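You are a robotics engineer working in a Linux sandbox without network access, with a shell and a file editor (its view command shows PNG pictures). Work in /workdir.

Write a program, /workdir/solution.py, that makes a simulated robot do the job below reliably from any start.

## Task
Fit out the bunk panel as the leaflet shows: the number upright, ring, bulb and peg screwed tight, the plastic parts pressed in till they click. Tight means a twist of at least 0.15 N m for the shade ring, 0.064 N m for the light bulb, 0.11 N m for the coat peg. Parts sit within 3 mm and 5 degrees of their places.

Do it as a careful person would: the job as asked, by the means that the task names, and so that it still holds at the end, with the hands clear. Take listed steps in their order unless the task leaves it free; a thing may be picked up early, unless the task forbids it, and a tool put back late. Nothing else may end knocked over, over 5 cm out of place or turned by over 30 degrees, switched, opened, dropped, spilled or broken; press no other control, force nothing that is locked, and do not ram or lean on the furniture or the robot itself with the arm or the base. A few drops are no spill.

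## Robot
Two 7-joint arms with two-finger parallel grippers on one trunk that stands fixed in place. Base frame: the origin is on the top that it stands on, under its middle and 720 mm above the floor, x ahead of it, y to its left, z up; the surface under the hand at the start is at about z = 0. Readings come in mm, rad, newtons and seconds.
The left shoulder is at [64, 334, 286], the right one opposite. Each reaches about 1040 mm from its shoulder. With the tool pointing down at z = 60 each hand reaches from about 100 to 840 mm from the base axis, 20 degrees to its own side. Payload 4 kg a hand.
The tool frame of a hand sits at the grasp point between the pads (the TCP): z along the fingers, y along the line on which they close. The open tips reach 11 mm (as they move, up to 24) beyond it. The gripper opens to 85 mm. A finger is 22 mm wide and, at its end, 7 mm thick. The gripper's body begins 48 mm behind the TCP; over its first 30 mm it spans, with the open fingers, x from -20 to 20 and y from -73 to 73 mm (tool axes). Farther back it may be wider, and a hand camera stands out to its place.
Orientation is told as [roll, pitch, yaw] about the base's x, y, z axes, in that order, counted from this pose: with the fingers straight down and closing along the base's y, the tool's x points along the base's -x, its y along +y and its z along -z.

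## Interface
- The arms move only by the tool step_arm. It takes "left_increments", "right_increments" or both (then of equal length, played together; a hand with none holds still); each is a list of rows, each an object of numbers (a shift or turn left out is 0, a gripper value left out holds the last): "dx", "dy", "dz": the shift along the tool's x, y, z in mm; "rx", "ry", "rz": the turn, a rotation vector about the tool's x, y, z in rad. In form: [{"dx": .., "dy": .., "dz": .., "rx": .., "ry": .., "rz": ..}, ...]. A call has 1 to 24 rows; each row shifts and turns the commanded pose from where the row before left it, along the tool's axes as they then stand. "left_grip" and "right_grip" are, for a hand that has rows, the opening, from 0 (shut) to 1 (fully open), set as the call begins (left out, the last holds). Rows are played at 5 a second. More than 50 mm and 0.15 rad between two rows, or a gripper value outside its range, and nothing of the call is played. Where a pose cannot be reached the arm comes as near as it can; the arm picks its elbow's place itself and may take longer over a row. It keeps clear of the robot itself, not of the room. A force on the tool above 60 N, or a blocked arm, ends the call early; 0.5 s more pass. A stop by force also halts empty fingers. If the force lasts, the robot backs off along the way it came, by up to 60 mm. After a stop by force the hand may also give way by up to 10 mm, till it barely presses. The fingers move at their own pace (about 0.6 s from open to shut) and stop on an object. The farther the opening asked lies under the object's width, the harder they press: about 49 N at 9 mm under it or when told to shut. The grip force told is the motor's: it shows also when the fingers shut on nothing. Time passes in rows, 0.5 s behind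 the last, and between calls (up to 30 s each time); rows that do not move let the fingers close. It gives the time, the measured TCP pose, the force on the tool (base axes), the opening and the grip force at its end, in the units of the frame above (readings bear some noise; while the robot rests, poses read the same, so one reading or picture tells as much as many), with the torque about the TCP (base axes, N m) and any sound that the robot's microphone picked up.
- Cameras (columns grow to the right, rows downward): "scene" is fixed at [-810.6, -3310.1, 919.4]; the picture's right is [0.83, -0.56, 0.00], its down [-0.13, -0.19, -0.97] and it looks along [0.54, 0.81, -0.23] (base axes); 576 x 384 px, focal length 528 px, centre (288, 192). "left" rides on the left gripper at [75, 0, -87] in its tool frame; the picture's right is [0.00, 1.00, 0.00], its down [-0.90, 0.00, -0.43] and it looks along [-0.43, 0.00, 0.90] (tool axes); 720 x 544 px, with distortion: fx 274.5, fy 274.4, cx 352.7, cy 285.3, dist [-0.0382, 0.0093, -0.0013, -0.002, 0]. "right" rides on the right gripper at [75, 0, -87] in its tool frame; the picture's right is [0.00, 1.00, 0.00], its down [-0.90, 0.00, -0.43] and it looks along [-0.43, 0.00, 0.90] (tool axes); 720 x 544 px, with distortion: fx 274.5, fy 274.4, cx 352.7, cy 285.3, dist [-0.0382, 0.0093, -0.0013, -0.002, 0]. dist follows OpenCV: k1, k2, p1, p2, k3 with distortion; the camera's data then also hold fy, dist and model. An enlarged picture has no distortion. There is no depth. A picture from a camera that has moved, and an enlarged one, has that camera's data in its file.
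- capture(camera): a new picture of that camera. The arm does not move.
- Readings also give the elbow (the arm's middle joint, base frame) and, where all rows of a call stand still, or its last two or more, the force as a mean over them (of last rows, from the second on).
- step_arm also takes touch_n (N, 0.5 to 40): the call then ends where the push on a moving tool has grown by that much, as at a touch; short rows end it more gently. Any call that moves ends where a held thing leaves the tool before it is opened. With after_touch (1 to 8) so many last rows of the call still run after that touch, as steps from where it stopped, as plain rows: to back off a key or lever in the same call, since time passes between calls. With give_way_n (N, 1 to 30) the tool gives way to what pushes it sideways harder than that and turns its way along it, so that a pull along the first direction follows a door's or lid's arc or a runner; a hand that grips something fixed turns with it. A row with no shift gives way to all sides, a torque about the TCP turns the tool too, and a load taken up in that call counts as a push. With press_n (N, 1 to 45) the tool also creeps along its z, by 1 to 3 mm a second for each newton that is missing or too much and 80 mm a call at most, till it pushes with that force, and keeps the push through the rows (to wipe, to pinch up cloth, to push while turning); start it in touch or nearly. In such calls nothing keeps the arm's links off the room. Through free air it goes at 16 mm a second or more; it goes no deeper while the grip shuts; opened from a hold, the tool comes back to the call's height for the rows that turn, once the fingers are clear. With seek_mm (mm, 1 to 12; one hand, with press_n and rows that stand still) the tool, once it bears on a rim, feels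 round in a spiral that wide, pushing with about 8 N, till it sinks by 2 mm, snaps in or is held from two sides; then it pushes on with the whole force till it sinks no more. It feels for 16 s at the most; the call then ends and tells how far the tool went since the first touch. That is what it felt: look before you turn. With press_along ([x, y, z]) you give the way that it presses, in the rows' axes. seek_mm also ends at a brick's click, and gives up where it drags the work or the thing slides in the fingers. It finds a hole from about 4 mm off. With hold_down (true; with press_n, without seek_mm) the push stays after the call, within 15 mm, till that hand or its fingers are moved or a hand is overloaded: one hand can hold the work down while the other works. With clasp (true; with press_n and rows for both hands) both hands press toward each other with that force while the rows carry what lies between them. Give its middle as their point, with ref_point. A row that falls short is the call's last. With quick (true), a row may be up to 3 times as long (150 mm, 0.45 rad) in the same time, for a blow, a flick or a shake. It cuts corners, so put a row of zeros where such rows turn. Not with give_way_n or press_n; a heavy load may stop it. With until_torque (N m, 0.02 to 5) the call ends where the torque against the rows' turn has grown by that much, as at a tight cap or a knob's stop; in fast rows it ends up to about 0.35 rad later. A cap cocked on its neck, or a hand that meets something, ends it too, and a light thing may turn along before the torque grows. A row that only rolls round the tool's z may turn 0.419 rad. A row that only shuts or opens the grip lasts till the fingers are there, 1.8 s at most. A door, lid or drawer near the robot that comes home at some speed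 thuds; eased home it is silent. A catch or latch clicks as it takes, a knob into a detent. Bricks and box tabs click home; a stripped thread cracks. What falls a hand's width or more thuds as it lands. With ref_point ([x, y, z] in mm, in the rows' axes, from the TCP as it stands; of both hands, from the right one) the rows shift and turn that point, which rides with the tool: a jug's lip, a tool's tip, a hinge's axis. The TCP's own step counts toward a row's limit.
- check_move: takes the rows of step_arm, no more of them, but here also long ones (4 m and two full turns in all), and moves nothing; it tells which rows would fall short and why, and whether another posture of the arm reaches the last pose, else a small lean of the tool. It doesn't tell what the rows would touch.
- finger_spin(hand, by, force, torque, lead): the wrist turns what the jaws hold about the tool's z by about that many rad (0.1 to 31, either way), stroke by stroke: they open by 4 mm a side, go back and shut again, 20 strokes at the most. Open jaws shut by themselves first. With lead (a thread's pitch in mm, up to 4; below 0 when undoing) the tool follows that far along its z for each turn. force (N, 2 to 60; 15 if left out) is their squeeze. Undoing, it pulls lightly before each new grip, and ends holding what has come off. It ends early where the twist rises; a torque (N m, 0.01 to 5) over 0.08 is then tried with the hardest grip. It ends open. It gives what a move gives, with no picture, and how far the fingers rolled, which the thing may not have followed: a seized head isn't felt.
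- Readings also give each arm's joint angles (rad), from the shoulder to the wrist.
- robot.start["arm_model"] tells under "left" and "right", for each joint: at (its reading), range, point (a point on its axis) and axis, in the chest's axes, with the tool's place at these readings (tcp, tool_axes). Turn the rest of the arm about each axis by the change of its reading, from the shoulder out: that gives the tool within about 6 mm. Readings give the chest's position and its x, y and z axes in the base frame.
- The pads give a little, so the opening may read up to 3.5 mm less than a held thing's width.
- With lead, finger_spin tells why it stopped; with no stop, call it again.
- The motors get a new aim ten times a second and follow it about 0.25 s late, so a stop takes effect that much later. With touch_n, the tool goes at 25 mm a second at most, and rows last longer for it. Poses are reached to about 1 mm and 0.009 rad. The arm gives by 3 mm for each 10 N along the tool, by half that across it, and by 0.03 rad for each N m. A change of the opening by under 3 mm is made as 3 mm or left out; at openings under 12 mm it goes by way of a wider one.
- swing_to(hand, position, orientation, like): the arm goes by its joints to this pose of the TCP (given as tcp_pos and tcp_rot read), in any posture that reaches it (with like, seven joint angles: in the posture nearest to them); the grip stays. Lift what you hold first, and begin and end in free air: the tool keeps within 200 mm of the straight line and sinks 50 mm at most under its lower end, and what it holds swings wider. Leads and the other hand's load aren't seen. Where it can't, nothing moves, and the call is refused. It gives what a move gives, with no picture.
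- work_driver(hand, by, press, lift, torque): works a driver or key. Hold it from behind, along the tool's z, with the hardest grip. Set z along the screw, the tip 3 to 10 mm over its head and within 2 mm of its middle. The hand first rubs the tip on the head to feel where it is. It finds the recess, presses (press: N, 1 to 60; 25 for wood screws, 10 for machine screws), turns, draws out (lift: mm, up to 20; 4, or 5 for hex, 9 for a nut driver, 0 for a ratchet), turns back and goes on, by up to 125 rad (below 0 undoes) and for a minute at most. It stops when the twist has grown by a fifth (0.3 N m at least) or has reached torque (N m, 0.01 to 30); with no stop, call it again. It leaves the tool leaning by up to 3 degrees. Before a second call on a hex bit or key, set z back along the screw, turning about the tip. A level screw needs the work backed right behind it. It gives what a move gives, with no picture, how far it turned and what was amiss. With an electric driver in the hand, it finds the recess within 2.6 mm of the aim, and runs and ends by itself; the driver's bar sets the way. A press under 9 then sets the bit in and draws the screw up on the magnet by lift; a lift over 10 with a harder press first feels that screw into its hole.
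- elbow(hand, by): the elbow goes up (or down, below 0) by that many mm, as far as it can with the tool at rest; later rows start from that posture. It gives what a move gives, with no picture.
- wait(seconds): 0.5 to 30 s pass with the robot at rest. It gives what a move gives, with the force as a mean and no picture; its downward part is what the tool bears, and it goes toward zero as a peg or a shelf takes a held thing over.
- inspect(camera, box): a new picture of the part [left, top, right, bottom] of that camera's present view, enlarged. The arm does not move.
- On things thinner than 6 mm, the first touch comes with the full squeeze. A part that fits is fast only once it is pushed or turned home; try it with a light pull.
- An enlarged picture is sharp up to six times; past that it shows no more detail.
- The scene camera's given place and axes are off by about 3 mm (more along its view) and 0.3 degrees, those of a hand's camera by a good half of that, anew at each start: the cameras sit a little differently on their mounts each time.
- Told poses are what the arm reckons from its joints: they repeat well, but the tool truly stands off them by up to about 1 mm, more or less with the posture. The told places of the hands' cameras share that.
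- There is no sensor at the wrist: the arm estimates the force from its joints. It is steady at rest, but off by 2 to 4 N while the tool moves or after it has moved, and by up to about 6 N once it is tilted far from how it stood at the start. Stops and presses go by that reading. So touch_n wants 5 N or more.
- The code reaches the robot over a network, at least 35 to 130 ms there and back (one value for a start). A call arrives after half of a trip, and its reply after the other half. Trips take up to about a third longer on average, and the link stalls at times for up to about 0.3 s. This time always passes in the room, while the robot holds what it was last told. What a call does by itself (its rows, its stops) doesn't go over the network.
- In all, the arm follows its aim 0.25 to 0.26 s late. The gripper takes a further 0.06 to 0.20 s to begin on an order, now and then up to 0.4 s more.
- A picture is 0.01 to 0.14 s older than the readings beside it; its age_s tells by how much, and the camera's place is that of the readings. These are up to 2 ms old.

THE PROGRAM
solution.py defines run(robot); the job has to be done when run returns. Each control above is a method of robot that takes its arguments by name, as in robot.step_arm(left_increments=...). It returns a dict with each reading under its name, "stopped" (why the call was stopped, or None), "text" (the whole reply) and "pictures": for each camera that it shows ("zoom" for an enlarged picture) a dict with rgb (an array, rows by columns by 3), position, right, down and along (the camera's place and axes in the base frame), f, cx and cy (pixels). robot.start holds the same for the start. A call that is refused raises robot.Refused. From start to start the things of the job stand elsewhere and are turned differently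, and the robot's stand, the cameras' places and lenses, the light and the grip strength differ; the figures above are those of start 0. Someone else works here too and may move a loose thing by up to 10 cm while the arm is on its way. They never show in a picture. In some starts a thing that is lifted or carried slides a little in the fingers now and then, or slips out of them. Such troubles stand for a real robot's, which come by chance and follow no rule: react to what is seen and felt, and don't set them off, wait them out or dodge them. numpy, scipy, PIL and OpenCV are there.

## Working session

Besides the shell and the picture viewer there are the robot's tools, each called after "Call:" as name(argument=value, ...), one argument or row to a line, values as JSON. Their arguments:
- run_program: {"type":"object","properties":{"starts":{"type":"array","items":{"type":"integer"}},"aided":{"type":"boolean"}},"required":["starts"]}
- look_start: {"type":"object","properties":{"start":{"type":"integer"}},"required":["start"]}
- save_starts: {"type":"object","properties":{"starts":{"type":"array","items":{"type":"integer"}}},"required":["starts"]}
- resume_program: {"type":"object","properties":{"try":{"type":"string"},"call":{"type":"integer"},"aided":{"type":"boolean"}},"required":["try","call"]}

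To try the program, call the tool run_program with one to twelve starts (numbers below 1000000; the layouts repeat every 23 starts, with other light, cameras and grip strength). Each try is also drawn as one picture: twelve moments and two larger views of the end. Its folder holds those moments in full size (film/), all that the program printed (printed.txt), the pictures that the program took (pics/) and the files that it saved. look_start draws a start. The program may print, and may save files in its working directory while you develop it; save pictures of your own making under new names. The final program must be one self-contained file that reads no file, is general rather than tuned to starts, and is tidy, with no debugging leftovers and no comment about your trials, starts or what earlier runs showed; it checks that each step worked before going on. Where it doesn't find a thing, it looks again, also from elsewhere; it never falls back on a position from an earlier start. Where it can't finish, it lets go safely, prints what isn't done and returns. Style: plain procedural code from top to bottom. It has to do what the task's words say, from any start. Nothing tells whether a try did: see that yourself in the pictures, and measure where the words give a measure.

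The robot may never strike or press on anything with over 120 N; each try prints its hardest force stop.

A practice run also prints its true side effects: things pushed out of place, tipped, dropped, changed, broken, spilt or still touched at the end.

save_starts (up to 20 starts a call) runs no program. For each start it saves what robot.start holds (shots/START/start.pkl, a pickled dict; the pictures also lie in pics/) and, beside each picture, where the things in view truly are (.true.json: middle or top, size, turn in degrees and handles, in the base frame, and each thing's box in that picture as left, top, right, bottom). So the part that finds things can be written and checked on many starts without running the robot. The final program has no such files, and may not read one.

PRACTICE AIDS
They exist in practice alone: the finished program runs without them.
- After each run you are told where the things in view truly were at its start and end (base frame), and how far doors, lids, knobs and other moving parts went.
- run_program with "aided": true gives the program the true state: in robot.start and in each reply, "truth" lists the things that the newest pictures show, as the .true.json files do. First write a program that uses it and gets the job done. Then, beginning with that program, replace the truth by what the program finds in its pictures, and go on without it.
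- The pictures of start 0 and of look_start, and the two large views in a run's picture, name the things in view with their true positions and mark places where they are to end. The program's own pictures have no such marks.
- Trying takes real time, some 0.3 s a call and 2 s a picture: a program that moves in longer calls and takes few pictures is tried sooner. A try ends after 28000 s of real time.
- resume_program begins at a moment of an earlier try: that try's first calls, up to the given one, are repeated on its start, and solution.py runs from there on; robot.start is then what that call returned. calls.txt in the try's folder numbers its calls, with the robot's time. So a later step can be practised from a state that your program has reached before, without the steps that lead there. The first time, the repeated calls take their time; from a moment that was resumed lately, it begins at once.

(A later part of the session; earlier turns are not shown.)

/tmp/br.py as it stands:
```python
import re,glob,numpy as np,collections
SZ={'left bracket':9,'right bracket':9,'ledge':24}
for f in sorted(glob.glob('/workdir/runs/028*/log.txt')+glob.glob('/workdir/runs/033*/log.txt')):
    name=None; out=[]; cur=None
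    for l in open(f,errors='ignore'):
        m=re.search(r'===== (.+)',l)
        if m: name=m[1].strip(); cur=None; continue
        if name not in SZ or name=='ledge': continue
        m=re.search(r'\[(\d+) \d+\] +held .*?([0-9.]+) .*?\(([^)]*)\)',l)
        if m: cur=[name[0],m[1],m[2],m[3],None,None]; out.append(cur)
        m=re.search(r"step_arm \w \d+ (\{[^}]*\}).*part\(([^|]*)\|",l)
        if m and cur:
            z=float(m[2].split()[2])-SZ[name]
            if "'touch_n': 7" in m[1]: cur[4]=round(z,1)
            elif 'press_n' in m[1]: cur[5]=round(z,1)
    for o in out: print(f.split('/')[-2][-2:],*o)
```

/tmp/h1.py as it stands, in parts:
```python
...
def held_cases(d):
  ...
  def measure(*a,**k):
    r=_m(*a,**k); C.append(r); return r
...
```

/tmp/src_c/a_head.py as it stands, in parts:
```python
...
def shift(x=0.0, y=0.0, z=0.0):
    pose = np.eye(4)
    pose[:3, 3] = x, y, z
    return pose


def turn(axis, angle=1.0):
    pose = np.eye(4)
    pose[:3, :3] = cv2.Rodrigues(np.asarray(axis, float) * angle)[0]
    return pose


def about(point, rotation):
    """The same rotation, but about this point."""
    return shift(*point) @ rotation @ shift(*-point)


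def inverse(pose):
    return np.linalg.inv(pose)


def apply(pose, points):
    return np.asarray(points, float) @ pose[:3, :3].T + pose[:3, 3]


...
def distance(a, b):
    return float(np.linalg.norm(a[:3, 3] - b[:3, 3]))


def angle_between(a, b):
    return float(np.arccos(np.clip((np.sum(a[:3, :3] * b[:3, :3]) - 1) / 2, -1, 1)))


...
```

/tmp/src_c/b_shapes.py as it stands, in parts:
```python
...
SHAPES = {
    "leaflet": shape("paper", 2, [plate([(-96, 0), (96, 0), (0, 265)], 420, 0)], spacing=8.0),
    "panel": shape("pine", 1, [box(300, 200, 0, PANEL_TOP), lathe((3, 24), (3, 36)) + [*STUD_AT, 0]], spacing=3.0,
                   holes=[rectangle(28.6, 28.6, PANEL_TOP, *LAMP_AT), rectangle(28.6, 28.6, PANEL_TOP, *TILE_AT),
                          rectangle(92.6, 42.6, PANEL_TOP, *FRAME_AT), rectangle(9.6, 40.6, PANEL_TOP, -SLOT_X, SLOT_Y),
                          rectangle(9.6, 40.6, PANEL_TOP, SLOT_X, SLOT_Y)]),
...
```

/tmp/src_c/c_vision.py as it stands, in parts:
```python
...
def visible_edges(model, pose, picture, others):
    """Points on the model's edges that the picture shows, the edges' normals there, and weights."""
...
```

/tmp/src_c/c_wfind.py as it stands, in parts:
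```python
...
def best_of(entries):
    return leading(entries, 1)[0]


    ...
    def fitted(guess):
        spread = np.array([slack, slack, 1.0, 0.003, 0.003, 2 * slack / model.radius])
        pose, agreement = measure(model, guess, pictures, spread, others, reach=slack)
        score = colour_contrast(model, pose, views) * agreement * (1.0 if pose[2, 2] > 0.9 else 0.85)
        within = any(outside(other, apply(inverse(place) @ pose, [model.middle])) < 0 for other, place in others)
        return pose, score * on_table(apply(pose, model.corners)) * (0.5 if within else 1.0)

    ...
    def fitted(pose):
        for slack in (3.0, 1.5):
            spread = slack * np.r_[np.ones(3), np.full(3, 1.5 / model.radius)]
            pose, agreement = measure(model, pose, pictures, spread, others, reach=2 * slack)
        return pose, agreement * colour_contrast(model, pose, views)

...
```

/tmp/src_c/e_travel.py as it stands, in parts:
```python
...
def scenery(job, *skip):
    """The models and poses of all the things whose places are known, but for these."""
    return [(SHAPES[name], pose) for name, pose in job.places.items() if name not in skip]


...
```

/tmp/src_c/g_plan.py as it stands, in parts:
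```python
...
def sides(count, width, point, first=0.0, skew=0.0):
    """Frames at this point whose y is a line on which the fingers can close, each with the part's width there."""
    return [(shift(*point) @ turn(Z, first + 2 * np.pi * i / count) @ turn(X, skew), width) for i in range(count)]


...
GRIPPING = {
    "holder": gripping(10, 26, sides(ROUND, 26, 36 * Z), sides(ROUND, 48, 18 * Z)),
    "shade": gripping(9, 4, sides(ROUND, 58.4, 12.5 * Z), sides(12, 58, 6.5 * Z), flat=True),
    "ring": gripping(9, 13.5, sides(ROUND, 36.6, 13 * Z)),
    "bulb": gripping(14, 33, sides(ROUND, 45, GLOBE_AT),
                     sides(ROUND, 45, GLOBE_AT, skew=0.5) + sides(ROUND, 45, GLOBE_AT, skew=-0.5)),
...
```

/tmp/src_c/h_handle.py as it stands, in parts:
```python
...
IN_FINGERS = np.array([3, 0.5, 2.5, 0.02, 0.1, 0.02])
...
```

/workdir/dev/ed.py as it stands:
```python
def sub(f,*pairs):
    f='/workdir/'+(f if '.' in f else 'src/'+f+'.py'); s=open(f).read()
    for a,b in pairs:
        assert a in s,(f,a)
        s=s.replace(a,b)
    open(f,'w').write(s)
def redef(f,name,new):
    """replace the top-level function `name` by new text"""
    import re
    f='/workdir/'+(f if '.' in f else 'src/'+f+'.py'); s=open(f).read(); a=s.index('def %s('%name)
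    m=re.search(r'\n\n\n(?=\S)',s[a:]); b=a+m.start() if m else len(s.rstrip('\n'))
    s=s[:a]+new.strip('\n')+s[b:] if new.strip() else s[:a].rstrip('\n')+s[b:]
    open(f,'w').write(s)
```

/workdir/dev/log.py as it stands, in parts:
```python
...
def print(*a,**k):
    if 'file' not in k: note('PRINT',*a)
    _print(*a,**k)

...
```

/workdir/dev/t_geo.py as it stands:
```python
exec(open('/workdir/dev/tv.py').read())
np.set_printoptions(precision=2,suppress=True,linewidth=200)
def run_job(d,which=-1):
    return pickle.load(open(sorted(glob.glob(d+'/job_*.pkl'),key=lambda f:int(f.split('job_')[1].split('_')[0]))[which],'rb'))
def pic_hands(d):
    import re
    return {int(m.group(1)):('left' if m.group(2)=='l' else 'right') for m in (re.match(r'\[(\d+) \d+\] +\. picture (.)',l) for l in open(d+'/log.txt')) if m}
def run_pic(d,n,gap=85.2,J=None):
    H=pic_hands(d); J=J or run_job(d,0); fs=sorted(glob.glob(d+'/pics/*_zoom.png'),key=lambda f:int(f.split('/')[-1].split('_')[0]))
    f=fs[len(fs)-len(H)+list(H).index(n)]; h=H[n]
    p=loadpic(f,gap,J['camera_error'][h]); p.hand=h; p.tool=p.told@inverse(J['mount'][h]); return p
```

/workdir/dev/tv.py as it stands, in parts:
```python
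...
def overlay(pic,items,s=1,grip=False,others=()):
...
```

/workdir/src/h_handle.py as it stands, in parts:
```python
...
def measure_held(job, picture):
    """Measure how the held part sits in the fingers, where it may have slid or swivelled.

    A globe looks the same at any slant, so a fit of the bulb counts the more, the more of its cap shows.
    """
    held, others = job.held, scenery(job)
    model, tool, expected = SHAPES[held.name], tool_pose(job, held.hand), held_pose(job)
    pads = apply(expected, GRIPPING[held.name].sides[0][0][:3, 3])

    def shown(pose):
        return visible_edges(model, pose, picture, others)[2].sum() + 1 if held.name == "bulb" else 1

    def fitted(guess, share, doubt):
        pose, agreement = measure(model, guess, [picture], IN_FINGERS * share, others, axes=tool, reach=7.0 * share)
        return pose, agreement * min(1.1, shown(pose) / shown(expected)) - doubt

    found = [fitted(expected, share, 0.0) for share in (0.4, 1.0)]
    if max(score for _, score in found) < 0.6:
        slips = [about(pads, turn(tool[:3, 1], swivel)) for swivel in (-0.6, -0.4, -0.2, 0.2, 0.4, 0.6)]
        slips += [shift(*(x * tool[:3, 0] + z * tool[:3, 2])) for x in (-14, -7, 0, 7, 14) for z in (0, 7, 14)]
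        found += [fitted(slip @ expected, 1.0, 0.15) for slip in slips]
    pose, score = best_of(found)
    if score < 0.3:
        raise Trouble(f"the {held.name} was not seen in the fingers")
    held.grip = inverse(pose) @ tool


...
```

```bash
cd /workdir && cat /tmp/h1.py | cut -c1-260; sed -n 60,70p dev/log.py | cut -c1-260; grep -n "def \|exec" dev/tv.py | cut -c1-200; sed -i 's/ +held .\*?(\[0-9.\]+) / measure_held .*?([0-9.]+) /' /tmp/br.py; python3 /tmp/br.py | cut -c1-100 | awk '{printf "%s%s",$0,(NR%2?"   ||  ":"\n")}'
```

```text
exec(open('/workdir/dev/t_geo.py').read())
import re
def parse(t):
    v=[float(x) for x in t.replace('|',' ').split()]; T=shift(*v[:3]); T[:3,:3]=Rotation.from_euler('xyz',v[3:],degrees=True).as_matrix(); return T
def held_cases(d):
    J=None; last=None; first=False
    for l in open(d+'/log.txt'):
        m=re.match(r'\[(\d+) \d+\] ===== (.*)',l)
        if m: J=pickle.load(open(d+'/job_%03d_%s.pkl'%(int(m.group(1)),m.group(2).replace(' ','_')),'rb')); name=m.group(2); first=True
        m=re.search(r'gap (\S+) \S+ +part\(([^)]*)\)',l)
        if m: last=m
        m=re.match(r'\[(\d+) \d+\] measure_held',l)
        if m and first:
            first=False; n=int(m.group(1)); p=run_pic(d,n,float(last.group(1)),J)
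            job=SimpleNamespace(**J); job.places=dict(J['places']); job.places.pop(name,None)
            pose=J['places']['panel']@parse(last.group(2))
            job.held=SimpleNamespace(name=name,hand=p.hand,grip=inverse(pose)@p.tool,width=float(last.group(1)))
            yield n,name,job,p,pose
if __name__=='__main__':
  _m=measure
  def measure(*a,**k):
    r=_m(*a,**k); C.append(r); return r
  cnt=0
  for d in sys.argv[1:]:
    for n,name,job,p,pose in held_cases(d):
        tool_pose=lambda job,hand:p.tool
        C=[]; cnt+=1
        try: measure_held(job,p)
        except Trouble as e: print(d[5:],n,e,[round(c[1],2) for c in C]); continue
        new=held_pose(job); old=max((C[0],C[1]),key=lambda c:c[1])
        if distance(new,old[0])>0.8 or angle_between(new,old[0])>0.025:
            print(d[5:],n,name,'old %.2f'%old[1],fmt(inverse(pose)@old[0]),'new',fmt(inverse(pose)@new),[round(c[1],2) for c in C],[i for i,c in enumerate(C) if distance(c[0],new)<1e-6],flush=True)
            cv2.imwrite('/tmp/hh_%s_%d.png'%(d[-2:],n),overlay(p,[(SHAPES[name],new)]))
  print(cnt)
_traced('plan_staging',_plan)
def _seen(job,r,b,name,pic):
    _overlay('seen_'+name,pic,[(SHAPES[name],job.places[name])],scenery(job,name))
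    return '%s %s agree %.2f %s -> %s'%(name,r,_LAST[0],_fmt(b),_fmt(job.places[name]))
_traced('seen_again',_seen,lambda job,name,pic:job.places[name])
def _held(job,r,b,pic):
    _overlay('held_'+job.held.name,pic,[(SHAPES[job.held.name],held_pose(job))],scenery(job))
    return '%s agree %.2f change in tool %s'%(job.held.name,_LAST[0],_fmt(shift(*(inverse(job.held.grip)-inverse(b))[:3,3])@turn(Z,0)@_rot(inverse(job.held.grip)@b)))
def _rot(T):
    T=T.copy(); T[:3,3]=0; return T
_traced('measure_held',_held,lambda job,pic:job.held.grip)
4:exec(src)
6:def loadpic(f,gap=85.2,err=np.eye(4)):
13:def overlay(pic,items,s=1,grip=False,others=()):
23:def grid(ims,cols,out='/workdir/v/a.png',w=None):
29:def P(x,y,yaw,z=0): return shift(x,y,z)@turn(Z,np.radians(yaw))
30:def fmt(T):
38:def survey_sets():
70 l 597 0.95 -0.3 -0.0 0.2 | 0.0 -0.7 0.1 -0.6 -0.6   ||  70 r 617 0.93 -1.5 -0.0 1.9 | -0.2 -1.4 -0.3 -9.2 None
70 r 633 0.89 -0.7 0.2 -0.5 | 0.0 -0.5 0.1 -0.3 -0.4   ||  71 l 619 0.87 -0.2 0.1 1.2 | -0.3 -0.0 -0.2 -5.4 None
71 l 637 0.84 0.3 -0.3 1.3 | -0.3 0.7 -1.4 13.1 0.3   ||  71 r 661 0.89 -0.2 -0.1 1.5 | -0.3 0.2 -0.7 -0.8 -0.8
72 l 567 0.89 -0.1 0.1 1.7 | -0.2 0.2 -0.0 -0.9 -1.0   ||  72 r 588 0.89 -0.2 -0.1 1.4 | -0.4 0.2 -0.3 12.9 -1.0
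73 l 631 0.88 -0.3 -0.0 -0.0 | 0.2 -0.8 0.1 -0.2 -0.3   ||  73 r 653 0.89 -0.9 0.4 1.0 | -0.1 0.6 0.1 12.7 -1.1
74 l 527 0.88 -0.8 0.1 0.6 | -0.6 0.6 -0.2 13.1 -0.9   ||  74 r 548 0.90 -0.9 0.3 0.6 | 0.1 0.8 -0.1 11.9 -1.8
75 l 690 0.88 0.5 -0.3 0.4 | -0.1 0.4 0.0 -1.5 -1.5   ||  75 r 710 0.85 0.0 0.0 -0.2 | 0.4 2.1 0.4 10.6 -2.1
77 l 586 0.91 0.6 0.3 0.9 | -0.3 0.7 0.2 -1.0 -1.4   ||  77 r 605 0.90 1.5 0.3 0.8 | -0.5 0.7 0.0 12.7 12.5
77 r 613 0.90 -0.5 -0.1 0.0 | -0.0 -0.0 -0.3 -1.4 -1.2   ||  78 l 533 0.88 -0.7 0.0 0.9 | -0.2 -0.2 -0.1 0.4 0.4
78 r 553 0.89 -0.1 0.3 0.5 | -0.1 0.1 0.6 -0.6 -0.7   ||  79 l 832 0.91 -0.5 0.2 0.3 | -0.2 0.3 0.2 -1.2 -0.4
79 r 852 0.89 0.6 -0.5 0.6 | -0.4 0.4 -1.2 12.8 -0.3   ||  80 l 719 0.90 -0.7 -0.1 1.6 | -0.2 0.1 -0.3 -0.8 -1.1
80 r 738 0.91 -0.9 0.0 1.7 | 0.5 -0.9 0.4 13.3 -0.9   ||  81 l 686 0.90 -0.3 -0.2 0.7 | -0.2 0.3 -0.8 -1.5 -1.6
81 r 706 0.90 0.2 0.3 1.0 | 0.0 -0.1 0.4 12.3 -1.6   ||  82 l 537 0.90 -0.1 0.4 0.8 | 0.1 0.6 0.5 -2.1 -2.0
82 r 557 0.91 1.1 -0.4 0.7 | -0.2 0.7 -0.8 12.3 -1.5   ||  83 l 553 0.95 0.6 0.2 1.5 | -0.2 0.8 0.2 -8.7 None
83 l 566 0.90 -0.4 0.1 0.4 | 0.1 0.3 0.2 12.5 -1.3   ||  83 r 592 0.88 0.6 -0.4 0.8 | -0.6 0.6 -1.0 -0.8 -1.2
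84 l 530 0.83 -0.4 0.1 4.7 | -0.2 0.0 0.3 None None   ||  84 l 533 0.88 -1.2 0.2 2.3 | -0.0 -1.7 -0.6 -1.3 -1.0
84 r 552 0.78 1.9 -0.0 1.5 | -0.1 3.5 -0.0 17.4 10.9   ||  84 r 588 0.90 0.1 0.2 0.4 | -0.7 0.7 -0.5 -1.0 -1.0
85 l 643 0.80 -1.7 0.3 -0.6 | -0.9 0.7 -1.2 11.7 -1.0   ||  85 r 665 0.91 -0.9 0.2 2.0 | -0.4 -0.6 -0.0 13.1 -1.3
86 l 543 0.95 0.6 0.0 1.0 | -0.3 0.7 -0.1 -11.4 None   ||  86 l 563 0.88 0.0 -0.4 0.3 | -0.1 -0.1 -0.6 -1.0 -0.7
86 r 583 0.95 -0.7 0.3 1.8 | -0.1 -0.6 0.4 -10.0 None   ||  86 r 598 0.83 -0.8 -0.1 -0.1 | -0.4 -0.4 -0.5 -1.1 -0.8
87 l 573 0.85 0.0 -0.3 1.4 | -0.4 2.2 -0.8 -1.6 -2.5   ||  87 r 593 0.87 0.1 -0.5 1.4 | 0.2 0.4 0.1 11.2 -2.3
88 l 603 0.89 0.5 0.1 0.7 | -0.8 0.5 -0.6 -1.0 -1.2   ||  88 r 624 0.89 1.1 -0.0 0.5 | -0.8 0.4 -0.8 -0.7 -0.5
89 l 597 0.91 -1.1 -0.1 2.1 | -0.0 -0.8 0.5 -1.7 -1.7   ||  89 r 622 0.92 0.0 0.2 0.4 | 0.3 0.6 1.2 12.6 -1.3
90 l 535 0.90 -0.1 0.1 1.4 | -0.1 0.0 0.1 12.8 -1.0   ||  90 r 556 0.95 -0.2 0.3 0.6 | 0.8 -0.0 0.9 13.0 -0.2
91 l 530 0.92 0.9 -0.2 0.6 | 0.1 0.4 -0.2 -0.6 -0.6   ||  91 r 549 0.91 0.2 -0.1 0.7 | 0.2 0.1 0.1 -0.3 -0.2
92 l 652 0.85 -0.2 -0.2 0.7 | -0.0 -0.1 -0.6 16.1 3.1   ||  92 r 682 0.75 2.3 -0.0 3.2 | 0.1 3.9 0.8 None None
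92 r 685 0.75 0.6 -0.7 -0.3 | 0.2 1.2 1.1 17.6 4.0   ||  93 l 612 0.88 -0.4 0.5 0.7 | 0.4 -1.1 1.0 11.8 -1.3
93 r 634 0.91 -0.7 0.2 2.3 | 0.2 -1.0 0.7 -10.7 None   ||  93 r 650 0.95 -0.4 0.2 1.7 | 0.3 -0.5 0.5 12.3 -2.9
```

```bash
cd /workdir && cat > /tmp/h4.py <<'EOF'
import sys
src_=open('/tmp/h1.py').read().split("if __name__")[0]
exec(src_)
import pickle
def all_fits(job,p,pose):
    name=job.held.name; model=SHAPES[name]; tool=p.tool; others=scenery(job)
    pads=apply(pose,GRIPPING[name].sides[0][0][:3,3])
    def f(g,share): return measure(model,g,[p],IN_FINGERS*share,others,axes=tool,reach=7.0*share)
    slips=[about(pads,turn(tool[:3,1],s)) for s in (-0.6,-0.4,-0.2,0.2,0.4,0.6)]
    slips+=[shift(*(x*tool[:3,0]+z*tool[:3,2])) for x in (-14,-7,0,7,14) for z in (0,7,14)]
    return [f(pose,0.4),f(pose,1.0)]+[f(s@pose,1.0) for s in slips]
def intool(p,pose,new):
    a,b=inverse(p.tool)@pose,inverse(p.tool)@new
    T=b@inverse(a); T[:3,3]=(b-a)[:3,3]; return fmt(T)
if __name__=='__main__':
  for d in sys.argv[1:]:
    for n,name,job,p,pose in held_cases(d):
        F=all_fits(job,p,pose); old=best_of(F[:2]); new=best_of(F[2:])
        if new[1]>old[1]+0.02 and (distance(new[0],old[0])>1.5 or angle_between(new[0],old[0])>0.04):
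            print(d[-2:],n,name,'old %.2f'%old[1],intool(p,pose,old[0]),'new %.2f'%new[1],intool(p,pose,new[0]),flush=True)
            cv2.imwrite('/tmp/hh_%s_%d.png'%(d[-2:],n),np.hstack([overlay(p,[(SHAPES[name],old[0])]),overlay(p,[(SHAPES[name],new[0])])]))
EOF
export OMP_NUM_THREADS=1; (timeout 560 python3 /tmp/h4.py runs/033_start8[2-7] > /tmp/o1.txt 2>&1 &  timeout 560 python3 /tmp/h4.py runs/033_start8[89] runs/033_start9* > /tmp/o2.txt 2>&1; wait); cat /tmp/o1.txt /tmp/o2.txt | cut -c1-170
```

```text
82 147 bulb old 0.81 (-0.1 0.3 0.9 | -0.1 0.1 -0.0) new 0.83 (-29.4 0.1 -8.1 | 0.3 -33.2 0.0)
83 140 bulb old 0.86 (-0.1 0.6 0.6 | -0.6 0.4 -0.1) new 0.91 (-23.4 0.1 -4.4 | -0.1 -25.2 0.0)
84 148 bulb old 0.82 (0.2 0.5 0.3 | -1.2 -0.3 -0.0) new 0.88 (-11.2 -0.4 -0.9 | -0.2 -12.6 -0.0)
84 506 tile old 0.87 (0.9 0.2 0.1 | 0.1 1.1 0.1) new 0.98 (-13.4 0.0 -4.6 | -0.3 -31.6 -0.1)
84 530 left bracket old 0.83 (-0.5 0.1 4.8 | -0.1 0.0 0.3) new 0.89 (-1.9 0.2 7.7 | -0.1 -1.6 0.1)
84 552 right bracket old 0.78 (1.9 -0.0 1.5 | -0.1 3.5 -0.0) new 0.87 (-2.7 0.1 9.3 | -0.1 -2.0 -0.1)
85 428 blue module old 0.77 (1.6 0.4 -1.3 | -0.4 1.6 -0.3) new 0.83 (1.5 -0.0 0.7 | -0.3 7.6 -0.1)
86 142 bulb old 0.58 (-2.6 -0.7 2.4 | 0.4 -0.7 -0.2) new 0.74 (-22.3 -0.6 0.8 | -0.4 -23.5 0.1)
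86 158 bulb old 0.83 (0.6 -0.3 0.1 | 0.2 0.2 0.0) new 0.86 (-10.3 -0.1 -0.9 | -0.1 -11.5 0.0)
86 517 tile old 0.73 (-0.8 -0.1 -0.9 | 0.5 0.8 0.4) new 0.78 (-1.6 0.1 1.0 | -0.1 1.4 0.1)
87 173 bulb old 0.75 (-3.8 0.8 2.8 | 0.1 -5.5 -0.1) new 0.85 (-1.2 0.9 0.5 | 0.1 -0.3 -0.0)
87 190 bulb old 0.78 (0.9 -0.1 0.7 | -1.1 0.9 0.0) new 0.83 (-22.5 -0.8 -4.3 | -0.3 -24.9 -0.0)
87 408 black module old 0.70 (-0.3 0.2 0.3 | 0.1 -0.4 0.1) new 0.85 (-0.1 0.3 1.6 | -0.0 3.9 0.2)
88 142 bulb old 0.34 (0.5 -0.4 3.1 | -0.2 1.3 -0.1) new 0.40 (-4.2 -0.5 8.7 | -0.3 2.0 -0.2)
88 163 bulb old 0.66 (-0.0 -0.1 0.7 | 0.0 -0.2 0.0) new 0.90 (-29.2 -0.1 -8.3 | 0.0 -33.4 0.0)
89 159 bulb old 0.90 (0.4 0.1 0.1 | -0.1 -0.2 -0.1) new 0.92 (9.1 -0.0 7.2 | 0.0 11.7 0.0)
89 181 bulb old 0.85 (0.1 0.6 0.1 | 0.8 0.5 0.0) new 0.88 (-22.5 0.8 -4.6 | 0.6 -24.4 -0.0)
89 597 left bracket old 0.87 (0.1 0.1 0.9 | -0.1 1.0 0.2) new 0.91 (-1.1 -0.1 2.2 | 0.0 -0.7 0.5)
90 143 bulb old 0.83 (0.1 0.2 1.1 | 0.3 0.6 -0.0) new 0.90 (-30.3 0.3 -8.3 | 0.3 -34.1 -0.0)
91 136 bulb old 0.83 (0.3 -0.3 0.7 | -0.1 0.3 0.0) new 0.90 (-29.6 -0.2 -8.5 | -0.1 -33.9 -0.0)
92 150 bulb old 0.84 (0.1 0.5 0.6 | 0.2 1.0 0.4) new 0.90 (6.4 0.6 9.1 | 0.2 12.3 0.3)
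92 682 right bracket old 0.75 (2.3 -0.0 3.2 | 0.1 4.0 0.8) new 0.87 (-3.4 0.4 12.8 | 0.1 -2.6 -0.0)
```

```bash
cd /workdir && cat > /tmp/h5.py <<'EOF'
exec(open('/tmp/h4.py').read().split("if __name__=='__main__':\n  for d")[0])
for d in sys.argv[1:]:
    for n,name,job,p,pose in held_cases(d):
        model=SHAPES[name]; others=scenery(job)
        def shown(q): return visible_edges(model,q,p,others)[2].sum()+1 if name=='bulb' else 1
        def f(g,share):
            q,a=measure(model,g,[p],IN_FINGERS*share,others,axes=p.tool,reach=7.0*share); return q,a*min(1.1,shown(q)/shown(pose))
        old=best_of([f(pose,0.4),f(pose,1.0)])
        S=[f(shift(z=-z)@pose,0.4) for z in (3,6,9,12,15)]; new=best_of(S)
        if new[1]>old[1] and (distance(new[0],old[0])>1.8 or angle_between(new[0],old[0])>0.04):
            print(d[-2:],n,name,'old %.2f'%old[1],intool(p,pose,old[0]),'new %.2f'%new[1],intool(p,pose,new[0]),flush=True)
            cv2.imwrite('/tmp/hh_%s_%d.png'%(d[-2:],n),np.hstack([overlay(p,[(SHAPES[name],old[0])]),overlay(p,[(SHAPES[name],new[0])])]))
EOF
export OMP_NUM_THREADS=1; (timeout 560 python3 /tmp/h5.py runs/033_start* > /tmp/o1.txt 2>&1 &  timeout 560 python3 /tmp/h5.py runs/028_start* > /tmp/o2.txt 2>&1; wait); cat /tmp/o1.txt /tmp/o2.txt | cut -c1-170
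```

```text
84 530 left bracket old 0.83 (-0.5 0.1 4.8 | -0.1 0.0 0.3) new 0.88 (-2.0 0.1 8.3 | -0.1 -1.5 0.1)
84 552 right bracket old 0.78 (1.9 -0.0 1.5 | -0.1 3.5 -0.0) new 0.88 (-2.4 0.1 8.4 | -0.1 -2.0 -0.1)
85 428 blue module old 0.77 (1.6 0.4 -1.3 | -0.4 1.6 -0.3) new 0.83 (-0.5 -0.1 0.6 | -0.1 0.2 -0.2)
86 517 tile old 0.73 (-0.8 -0.1 -0.9 | 0.5 0.8 0.4) new 0.77 (-2.3 0.0 1.5 | -0.0 -1.0 0.1)
89 597 left bracket old 0.87 (0.1 0.1 0.9 | -0.1 1.0 0.2) new 0.91 (-0.9 0.1 2.5 | -0.1 -0.4 0.2)
92 682 right bracket old 0.75 (2.3 -0.0 3.2 | 0.1 4.0 0.8) new 0.86 (-2.9 0.2 11.7 | 0.2 -2.4 0.3)
71 72 holder old 0.41 (-2.8 0.6 7.2 | -0.9 -9.3 -0.0) new 0.72 (-0.3 0.2 13.8 | -0.4 0.9 0.0)
71 381 black module old 0.48 (2.4 0.2 -0.7 | -0.2 2.1 0.2) new 0.67 (11.7 0.3 8.5 | -0.2 -0.0 0.5)
71 637 left bracket old 0.84 (0.3 -0.2 1.3 | -0.2 0.8 -1.4) new 0.85 (-0.8 -0.3 3.0 | -0.3 -0.6 -1.2)
73 676 ledge old 0.89 (0.7 -0.1 1.1 | 0.2 0.1 -0.1) new 0.90 (1.7 -0.0 2.6 | 0.2 1.1 -0.1)
75 734 ledge old 0.89 (0.8 -0.1 0.6 | 0.3 0.9 -0.3) new 0.89 (2.0 -0.1 2.7 | 0.3 2.3 -0.3)
80 764 ledge old 0.87 (0.4 0.1 0.1 | -0.3 0.5 0.1) new 0.89 (-0.0 0.1 2.9 | -0.3 2.4 0.1)
```

```bash
cd /workdir && cat > /tmp/p.py <<'EOF'
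exec(open('/workdir/dev/ed.py').read())
sub('h_handle',
('''        found += [fitted(slip @ expected, 1.0, 0.15) for slip in slips]
    pose, score = best_of(found)
''','''        found += [fitted(slip @ expected, 1.0, 0.15) for slip in slips]
    pose, score = best_of(found + [fitted(shift(z=-slide) @ expected, 0.4, 0.04) for slide in (3, 6, 9, 12, 15)])
'''))
EOF
python3 /tmp/p.py; for s in 033_start82 033_start84 033_start85 033_start88 028_start79 028_start80; do echo == $s; python3 dev/lg.py $s | sed -n '/===== holder/,/===== shade/p' | grep -a "look_from\|held\|touch_n: 7\|seek\|TROUBLE\|find_again" | sed 's/{stops.*//; s/F \[[^]]*\] gap//; s/the .* tool went since the first touch/went/; s/it sank and bears again,or is held from two sides/sank/' | cut -c1-150 | head -12; done
```

```text
== 033_start82
44  look_from_aside holder True (404.6 -502.2 0.9 | 0.1 -0.1 44.1)
55  held holder a0.71 (0.3 -0.3 0.5 | 0 0.7 -0.2)
58   r 8 {touch_n: 7}  25.2 56.7 part(-98.4 45.3 23.9 | 0 -0.2 179.8) @3 touch
60   r 6 {press_n: 10,seek_mm: 4}  25.2 56.7 part(-98.4 49.5 11.2 | -3 -0.8 -178.3) @6 sank {went: [0,-0.6,-12.2]}
71   r 9 {touch_n: 7} -> [362.1,-105.1,82.7]  0 47.1 @7 touch
== 033_start84
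42  look_from_aside holder True (162.1 -569.1 0.9 | 0 -0.1 17.7)
56  held holder a0.64 (1.2 -1.2 0.4 | 0 0.3 0.1)
59   r 8 {touch_n: 7}  25.6 49.5 part(-98.9 46.1 24.1 | -0.2 -0.2 -90.1) @4 touch
61   r 6 {press_n: 10,seek_mm: 4}  25.6 48.5 part(-101.1 45.7 11.8 | -1.4 0.1 -89.4) @6 sank {went: [-0.3,0.7,-12.5]}
== 033_start85
40  look_from_aside holder True (400.4 -150.9 2.1 | 0 0 7.5)
51  held holder a0.79 (0.7 0.8 0.6 | -0.1 0.5 0.4)
54   r 9 {touch_n: 7}  25.6 51.7 part(-97.9 45.7 24.3 | 0 -0.1 89.7) @5 touch
56   r 6 {press_n: 10,seek_mm: 4}  25.6 51.8 part(-102 46 11.5 | 1.8 0 90.4) @6 sank {went: [0,0.7,-12.1]}
== 033_start88
41  look_from_aside holder True (400.4 -197.5 0.8 | 0.1 -0.1 0.5)
52  held holder a0.77 (0.4 -0.4 0.4 | -0.2 0.5 0)
55   r 8 {touch_n: 7}  25.4 41.8 part(-97.9 46 23.9 | 0.1 0 -179.9) @4 touch
57   r 6 {press_n: 10,seek_mm: 4}  25.4 41 part(-102.4 46.4 11.4 | -0.2 -3.3 177.8) @6 sank {went: [-0.3,-0.2,-12]}
== 028_start79
41  look_from_aside holder True (54.3 -430.3 1.1 | -0.1 0 69.6)
52  held holder a0.81 (0.4 0 -0.3 | -0.4 0 -0.3)
69  held holder a0.71 (0.4 -1.6 0.4 | 0 0.6 -0.1)
72   r 8 {touch_n: 7}  25.5 56.5 part(-98.1 45.8 24 | -0.1 -0.1 180) @4 touch
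74   r 6 {press_n: 10,seek_mm: 4}  25.5 57.1 part(-98.4 49 11.1 | -2 -0.8 178.5) @6 sank {went: [0.7,-0.4,-12.6]}
85   r 9 {touch_n: 7} -> [344.4,-87.3,83.1]  0 40.8 @7 touch
== 028_start80
42  look_from_aside holder True (182.8 -69.1 0.7 | 0 -0.1 37.3)
53   l 20  14.1 0.1 part(112.2 -57.9 36.7 | 0.2 0.4 149.4) @10 the held thing left the tool
53  travel TROUBLE the left arm did not get through (@10 the held thing left the tool; the commanded pose is now the measured one)
53  line_up TROUBLE the left arm did not get through (@10 the held thing left the tool; the commanded pose is now the measured one)
53  seat_part TROUBLE the left arm did not get through (@10 the held thing left the tool; the commanded pose is now the measured one)
53  PRINT Trying again: the left arm did not get through (@10 the held thing left the tool; the commanded pose is now the measured one).
62  find_again holder(224.7 53.5 53.5 | 154.9 65.2 -142.7) cpu 6.1
77  held holder a0.75 (1.3 0.6 -0.2 | 0.3 -0.1 0.7)
92  held holder a0.82 (1.1 0.4 0.4 | 0.3 -0.4 0.5)
100  look_from_aside holder True (453.8 305.8 0.6 | 0 0 29.7)
115  held holder a0.72 (-0.2 0.6 0.7 | -0.1 0.8 0.2)
118  held holder a0.70 (0.7 -0.1 -0.7 | -0.1 0.1 0)
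```

```bash
cd /workdir && ./mk.sh && OMP_NUM_THREADS=1 timeout 300 python3 dev/t_sim.py 2 2>&1 | tail -3; sed -n '/^def measure_held/,/^def assembly/p' src/h_handle.py
```

```text
2 cpu 55 sim 1173 high 313 takes 25 {'rrt18': 4, 'LADENholfly100': 1, 'LADENpegfly340': 1, 'LADENpegfly220': 1, 'LADENtilrrt12': 1} {} All parts are fitted.
def measure_held(job, picture):
    """Measure how the held part sits in the fingers, where it may have slid or swivelled.

    A globe looks the same at any slant, so a fit of the bulb counts the more, the more of its cap shows.
    """
    held, others = job.held, scenery(job)
    model, tool, expected = SHAPES[held.name], tool_pose(job, held.hand), held_pose(job)
    pads = apply(expected, GRIPPING[held.name].sides[0][0][:3, 3])

    def shown(pose):
        return visible_edges(model, pose, picture, others)[2].sum() + 1 if held.name == "bulb" else 1

    def fitted(guess, share, doubt):
        pose, agreement = measure(model, guess, [picture], IN_FINGERS * share, others, axes=tool, reach=7.0 * share)
        return pose, agreement * min(1.1, shown(pose) / shown(expected)) - doubt

    found = [fitted(expected, share, 0.0) for share in (0.4, 1.0)]
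    if max(score for _, score in found) < 0.6:
        slips = [about(pads, turn(tool[:3, 1], swivel)) for swivel in (-0.6, -0.4, -0.2, 0.2, 0.4, 0.6)]
        slips += [shift(*(x * tool[:3, 0] + z * tool[:3, 2])) for x in (-14, -7, 0, 7, 14) for z in (0, 7, 14)]
        found += [fitted(slip @ expected, 1.0, 0.15) for slip in slips]
    pose, score = best_of(found + [fitted(shift(z=-slide) @ expected, 0.4, 0.04) for slide in (3, 6, 9, 12, 15)])
    if score < 0.3:
        raise Trouble(f"the {held.name} was not seen in the fingers")
    held.grip = inverse(pose) @ tool


def assembly(job):
```

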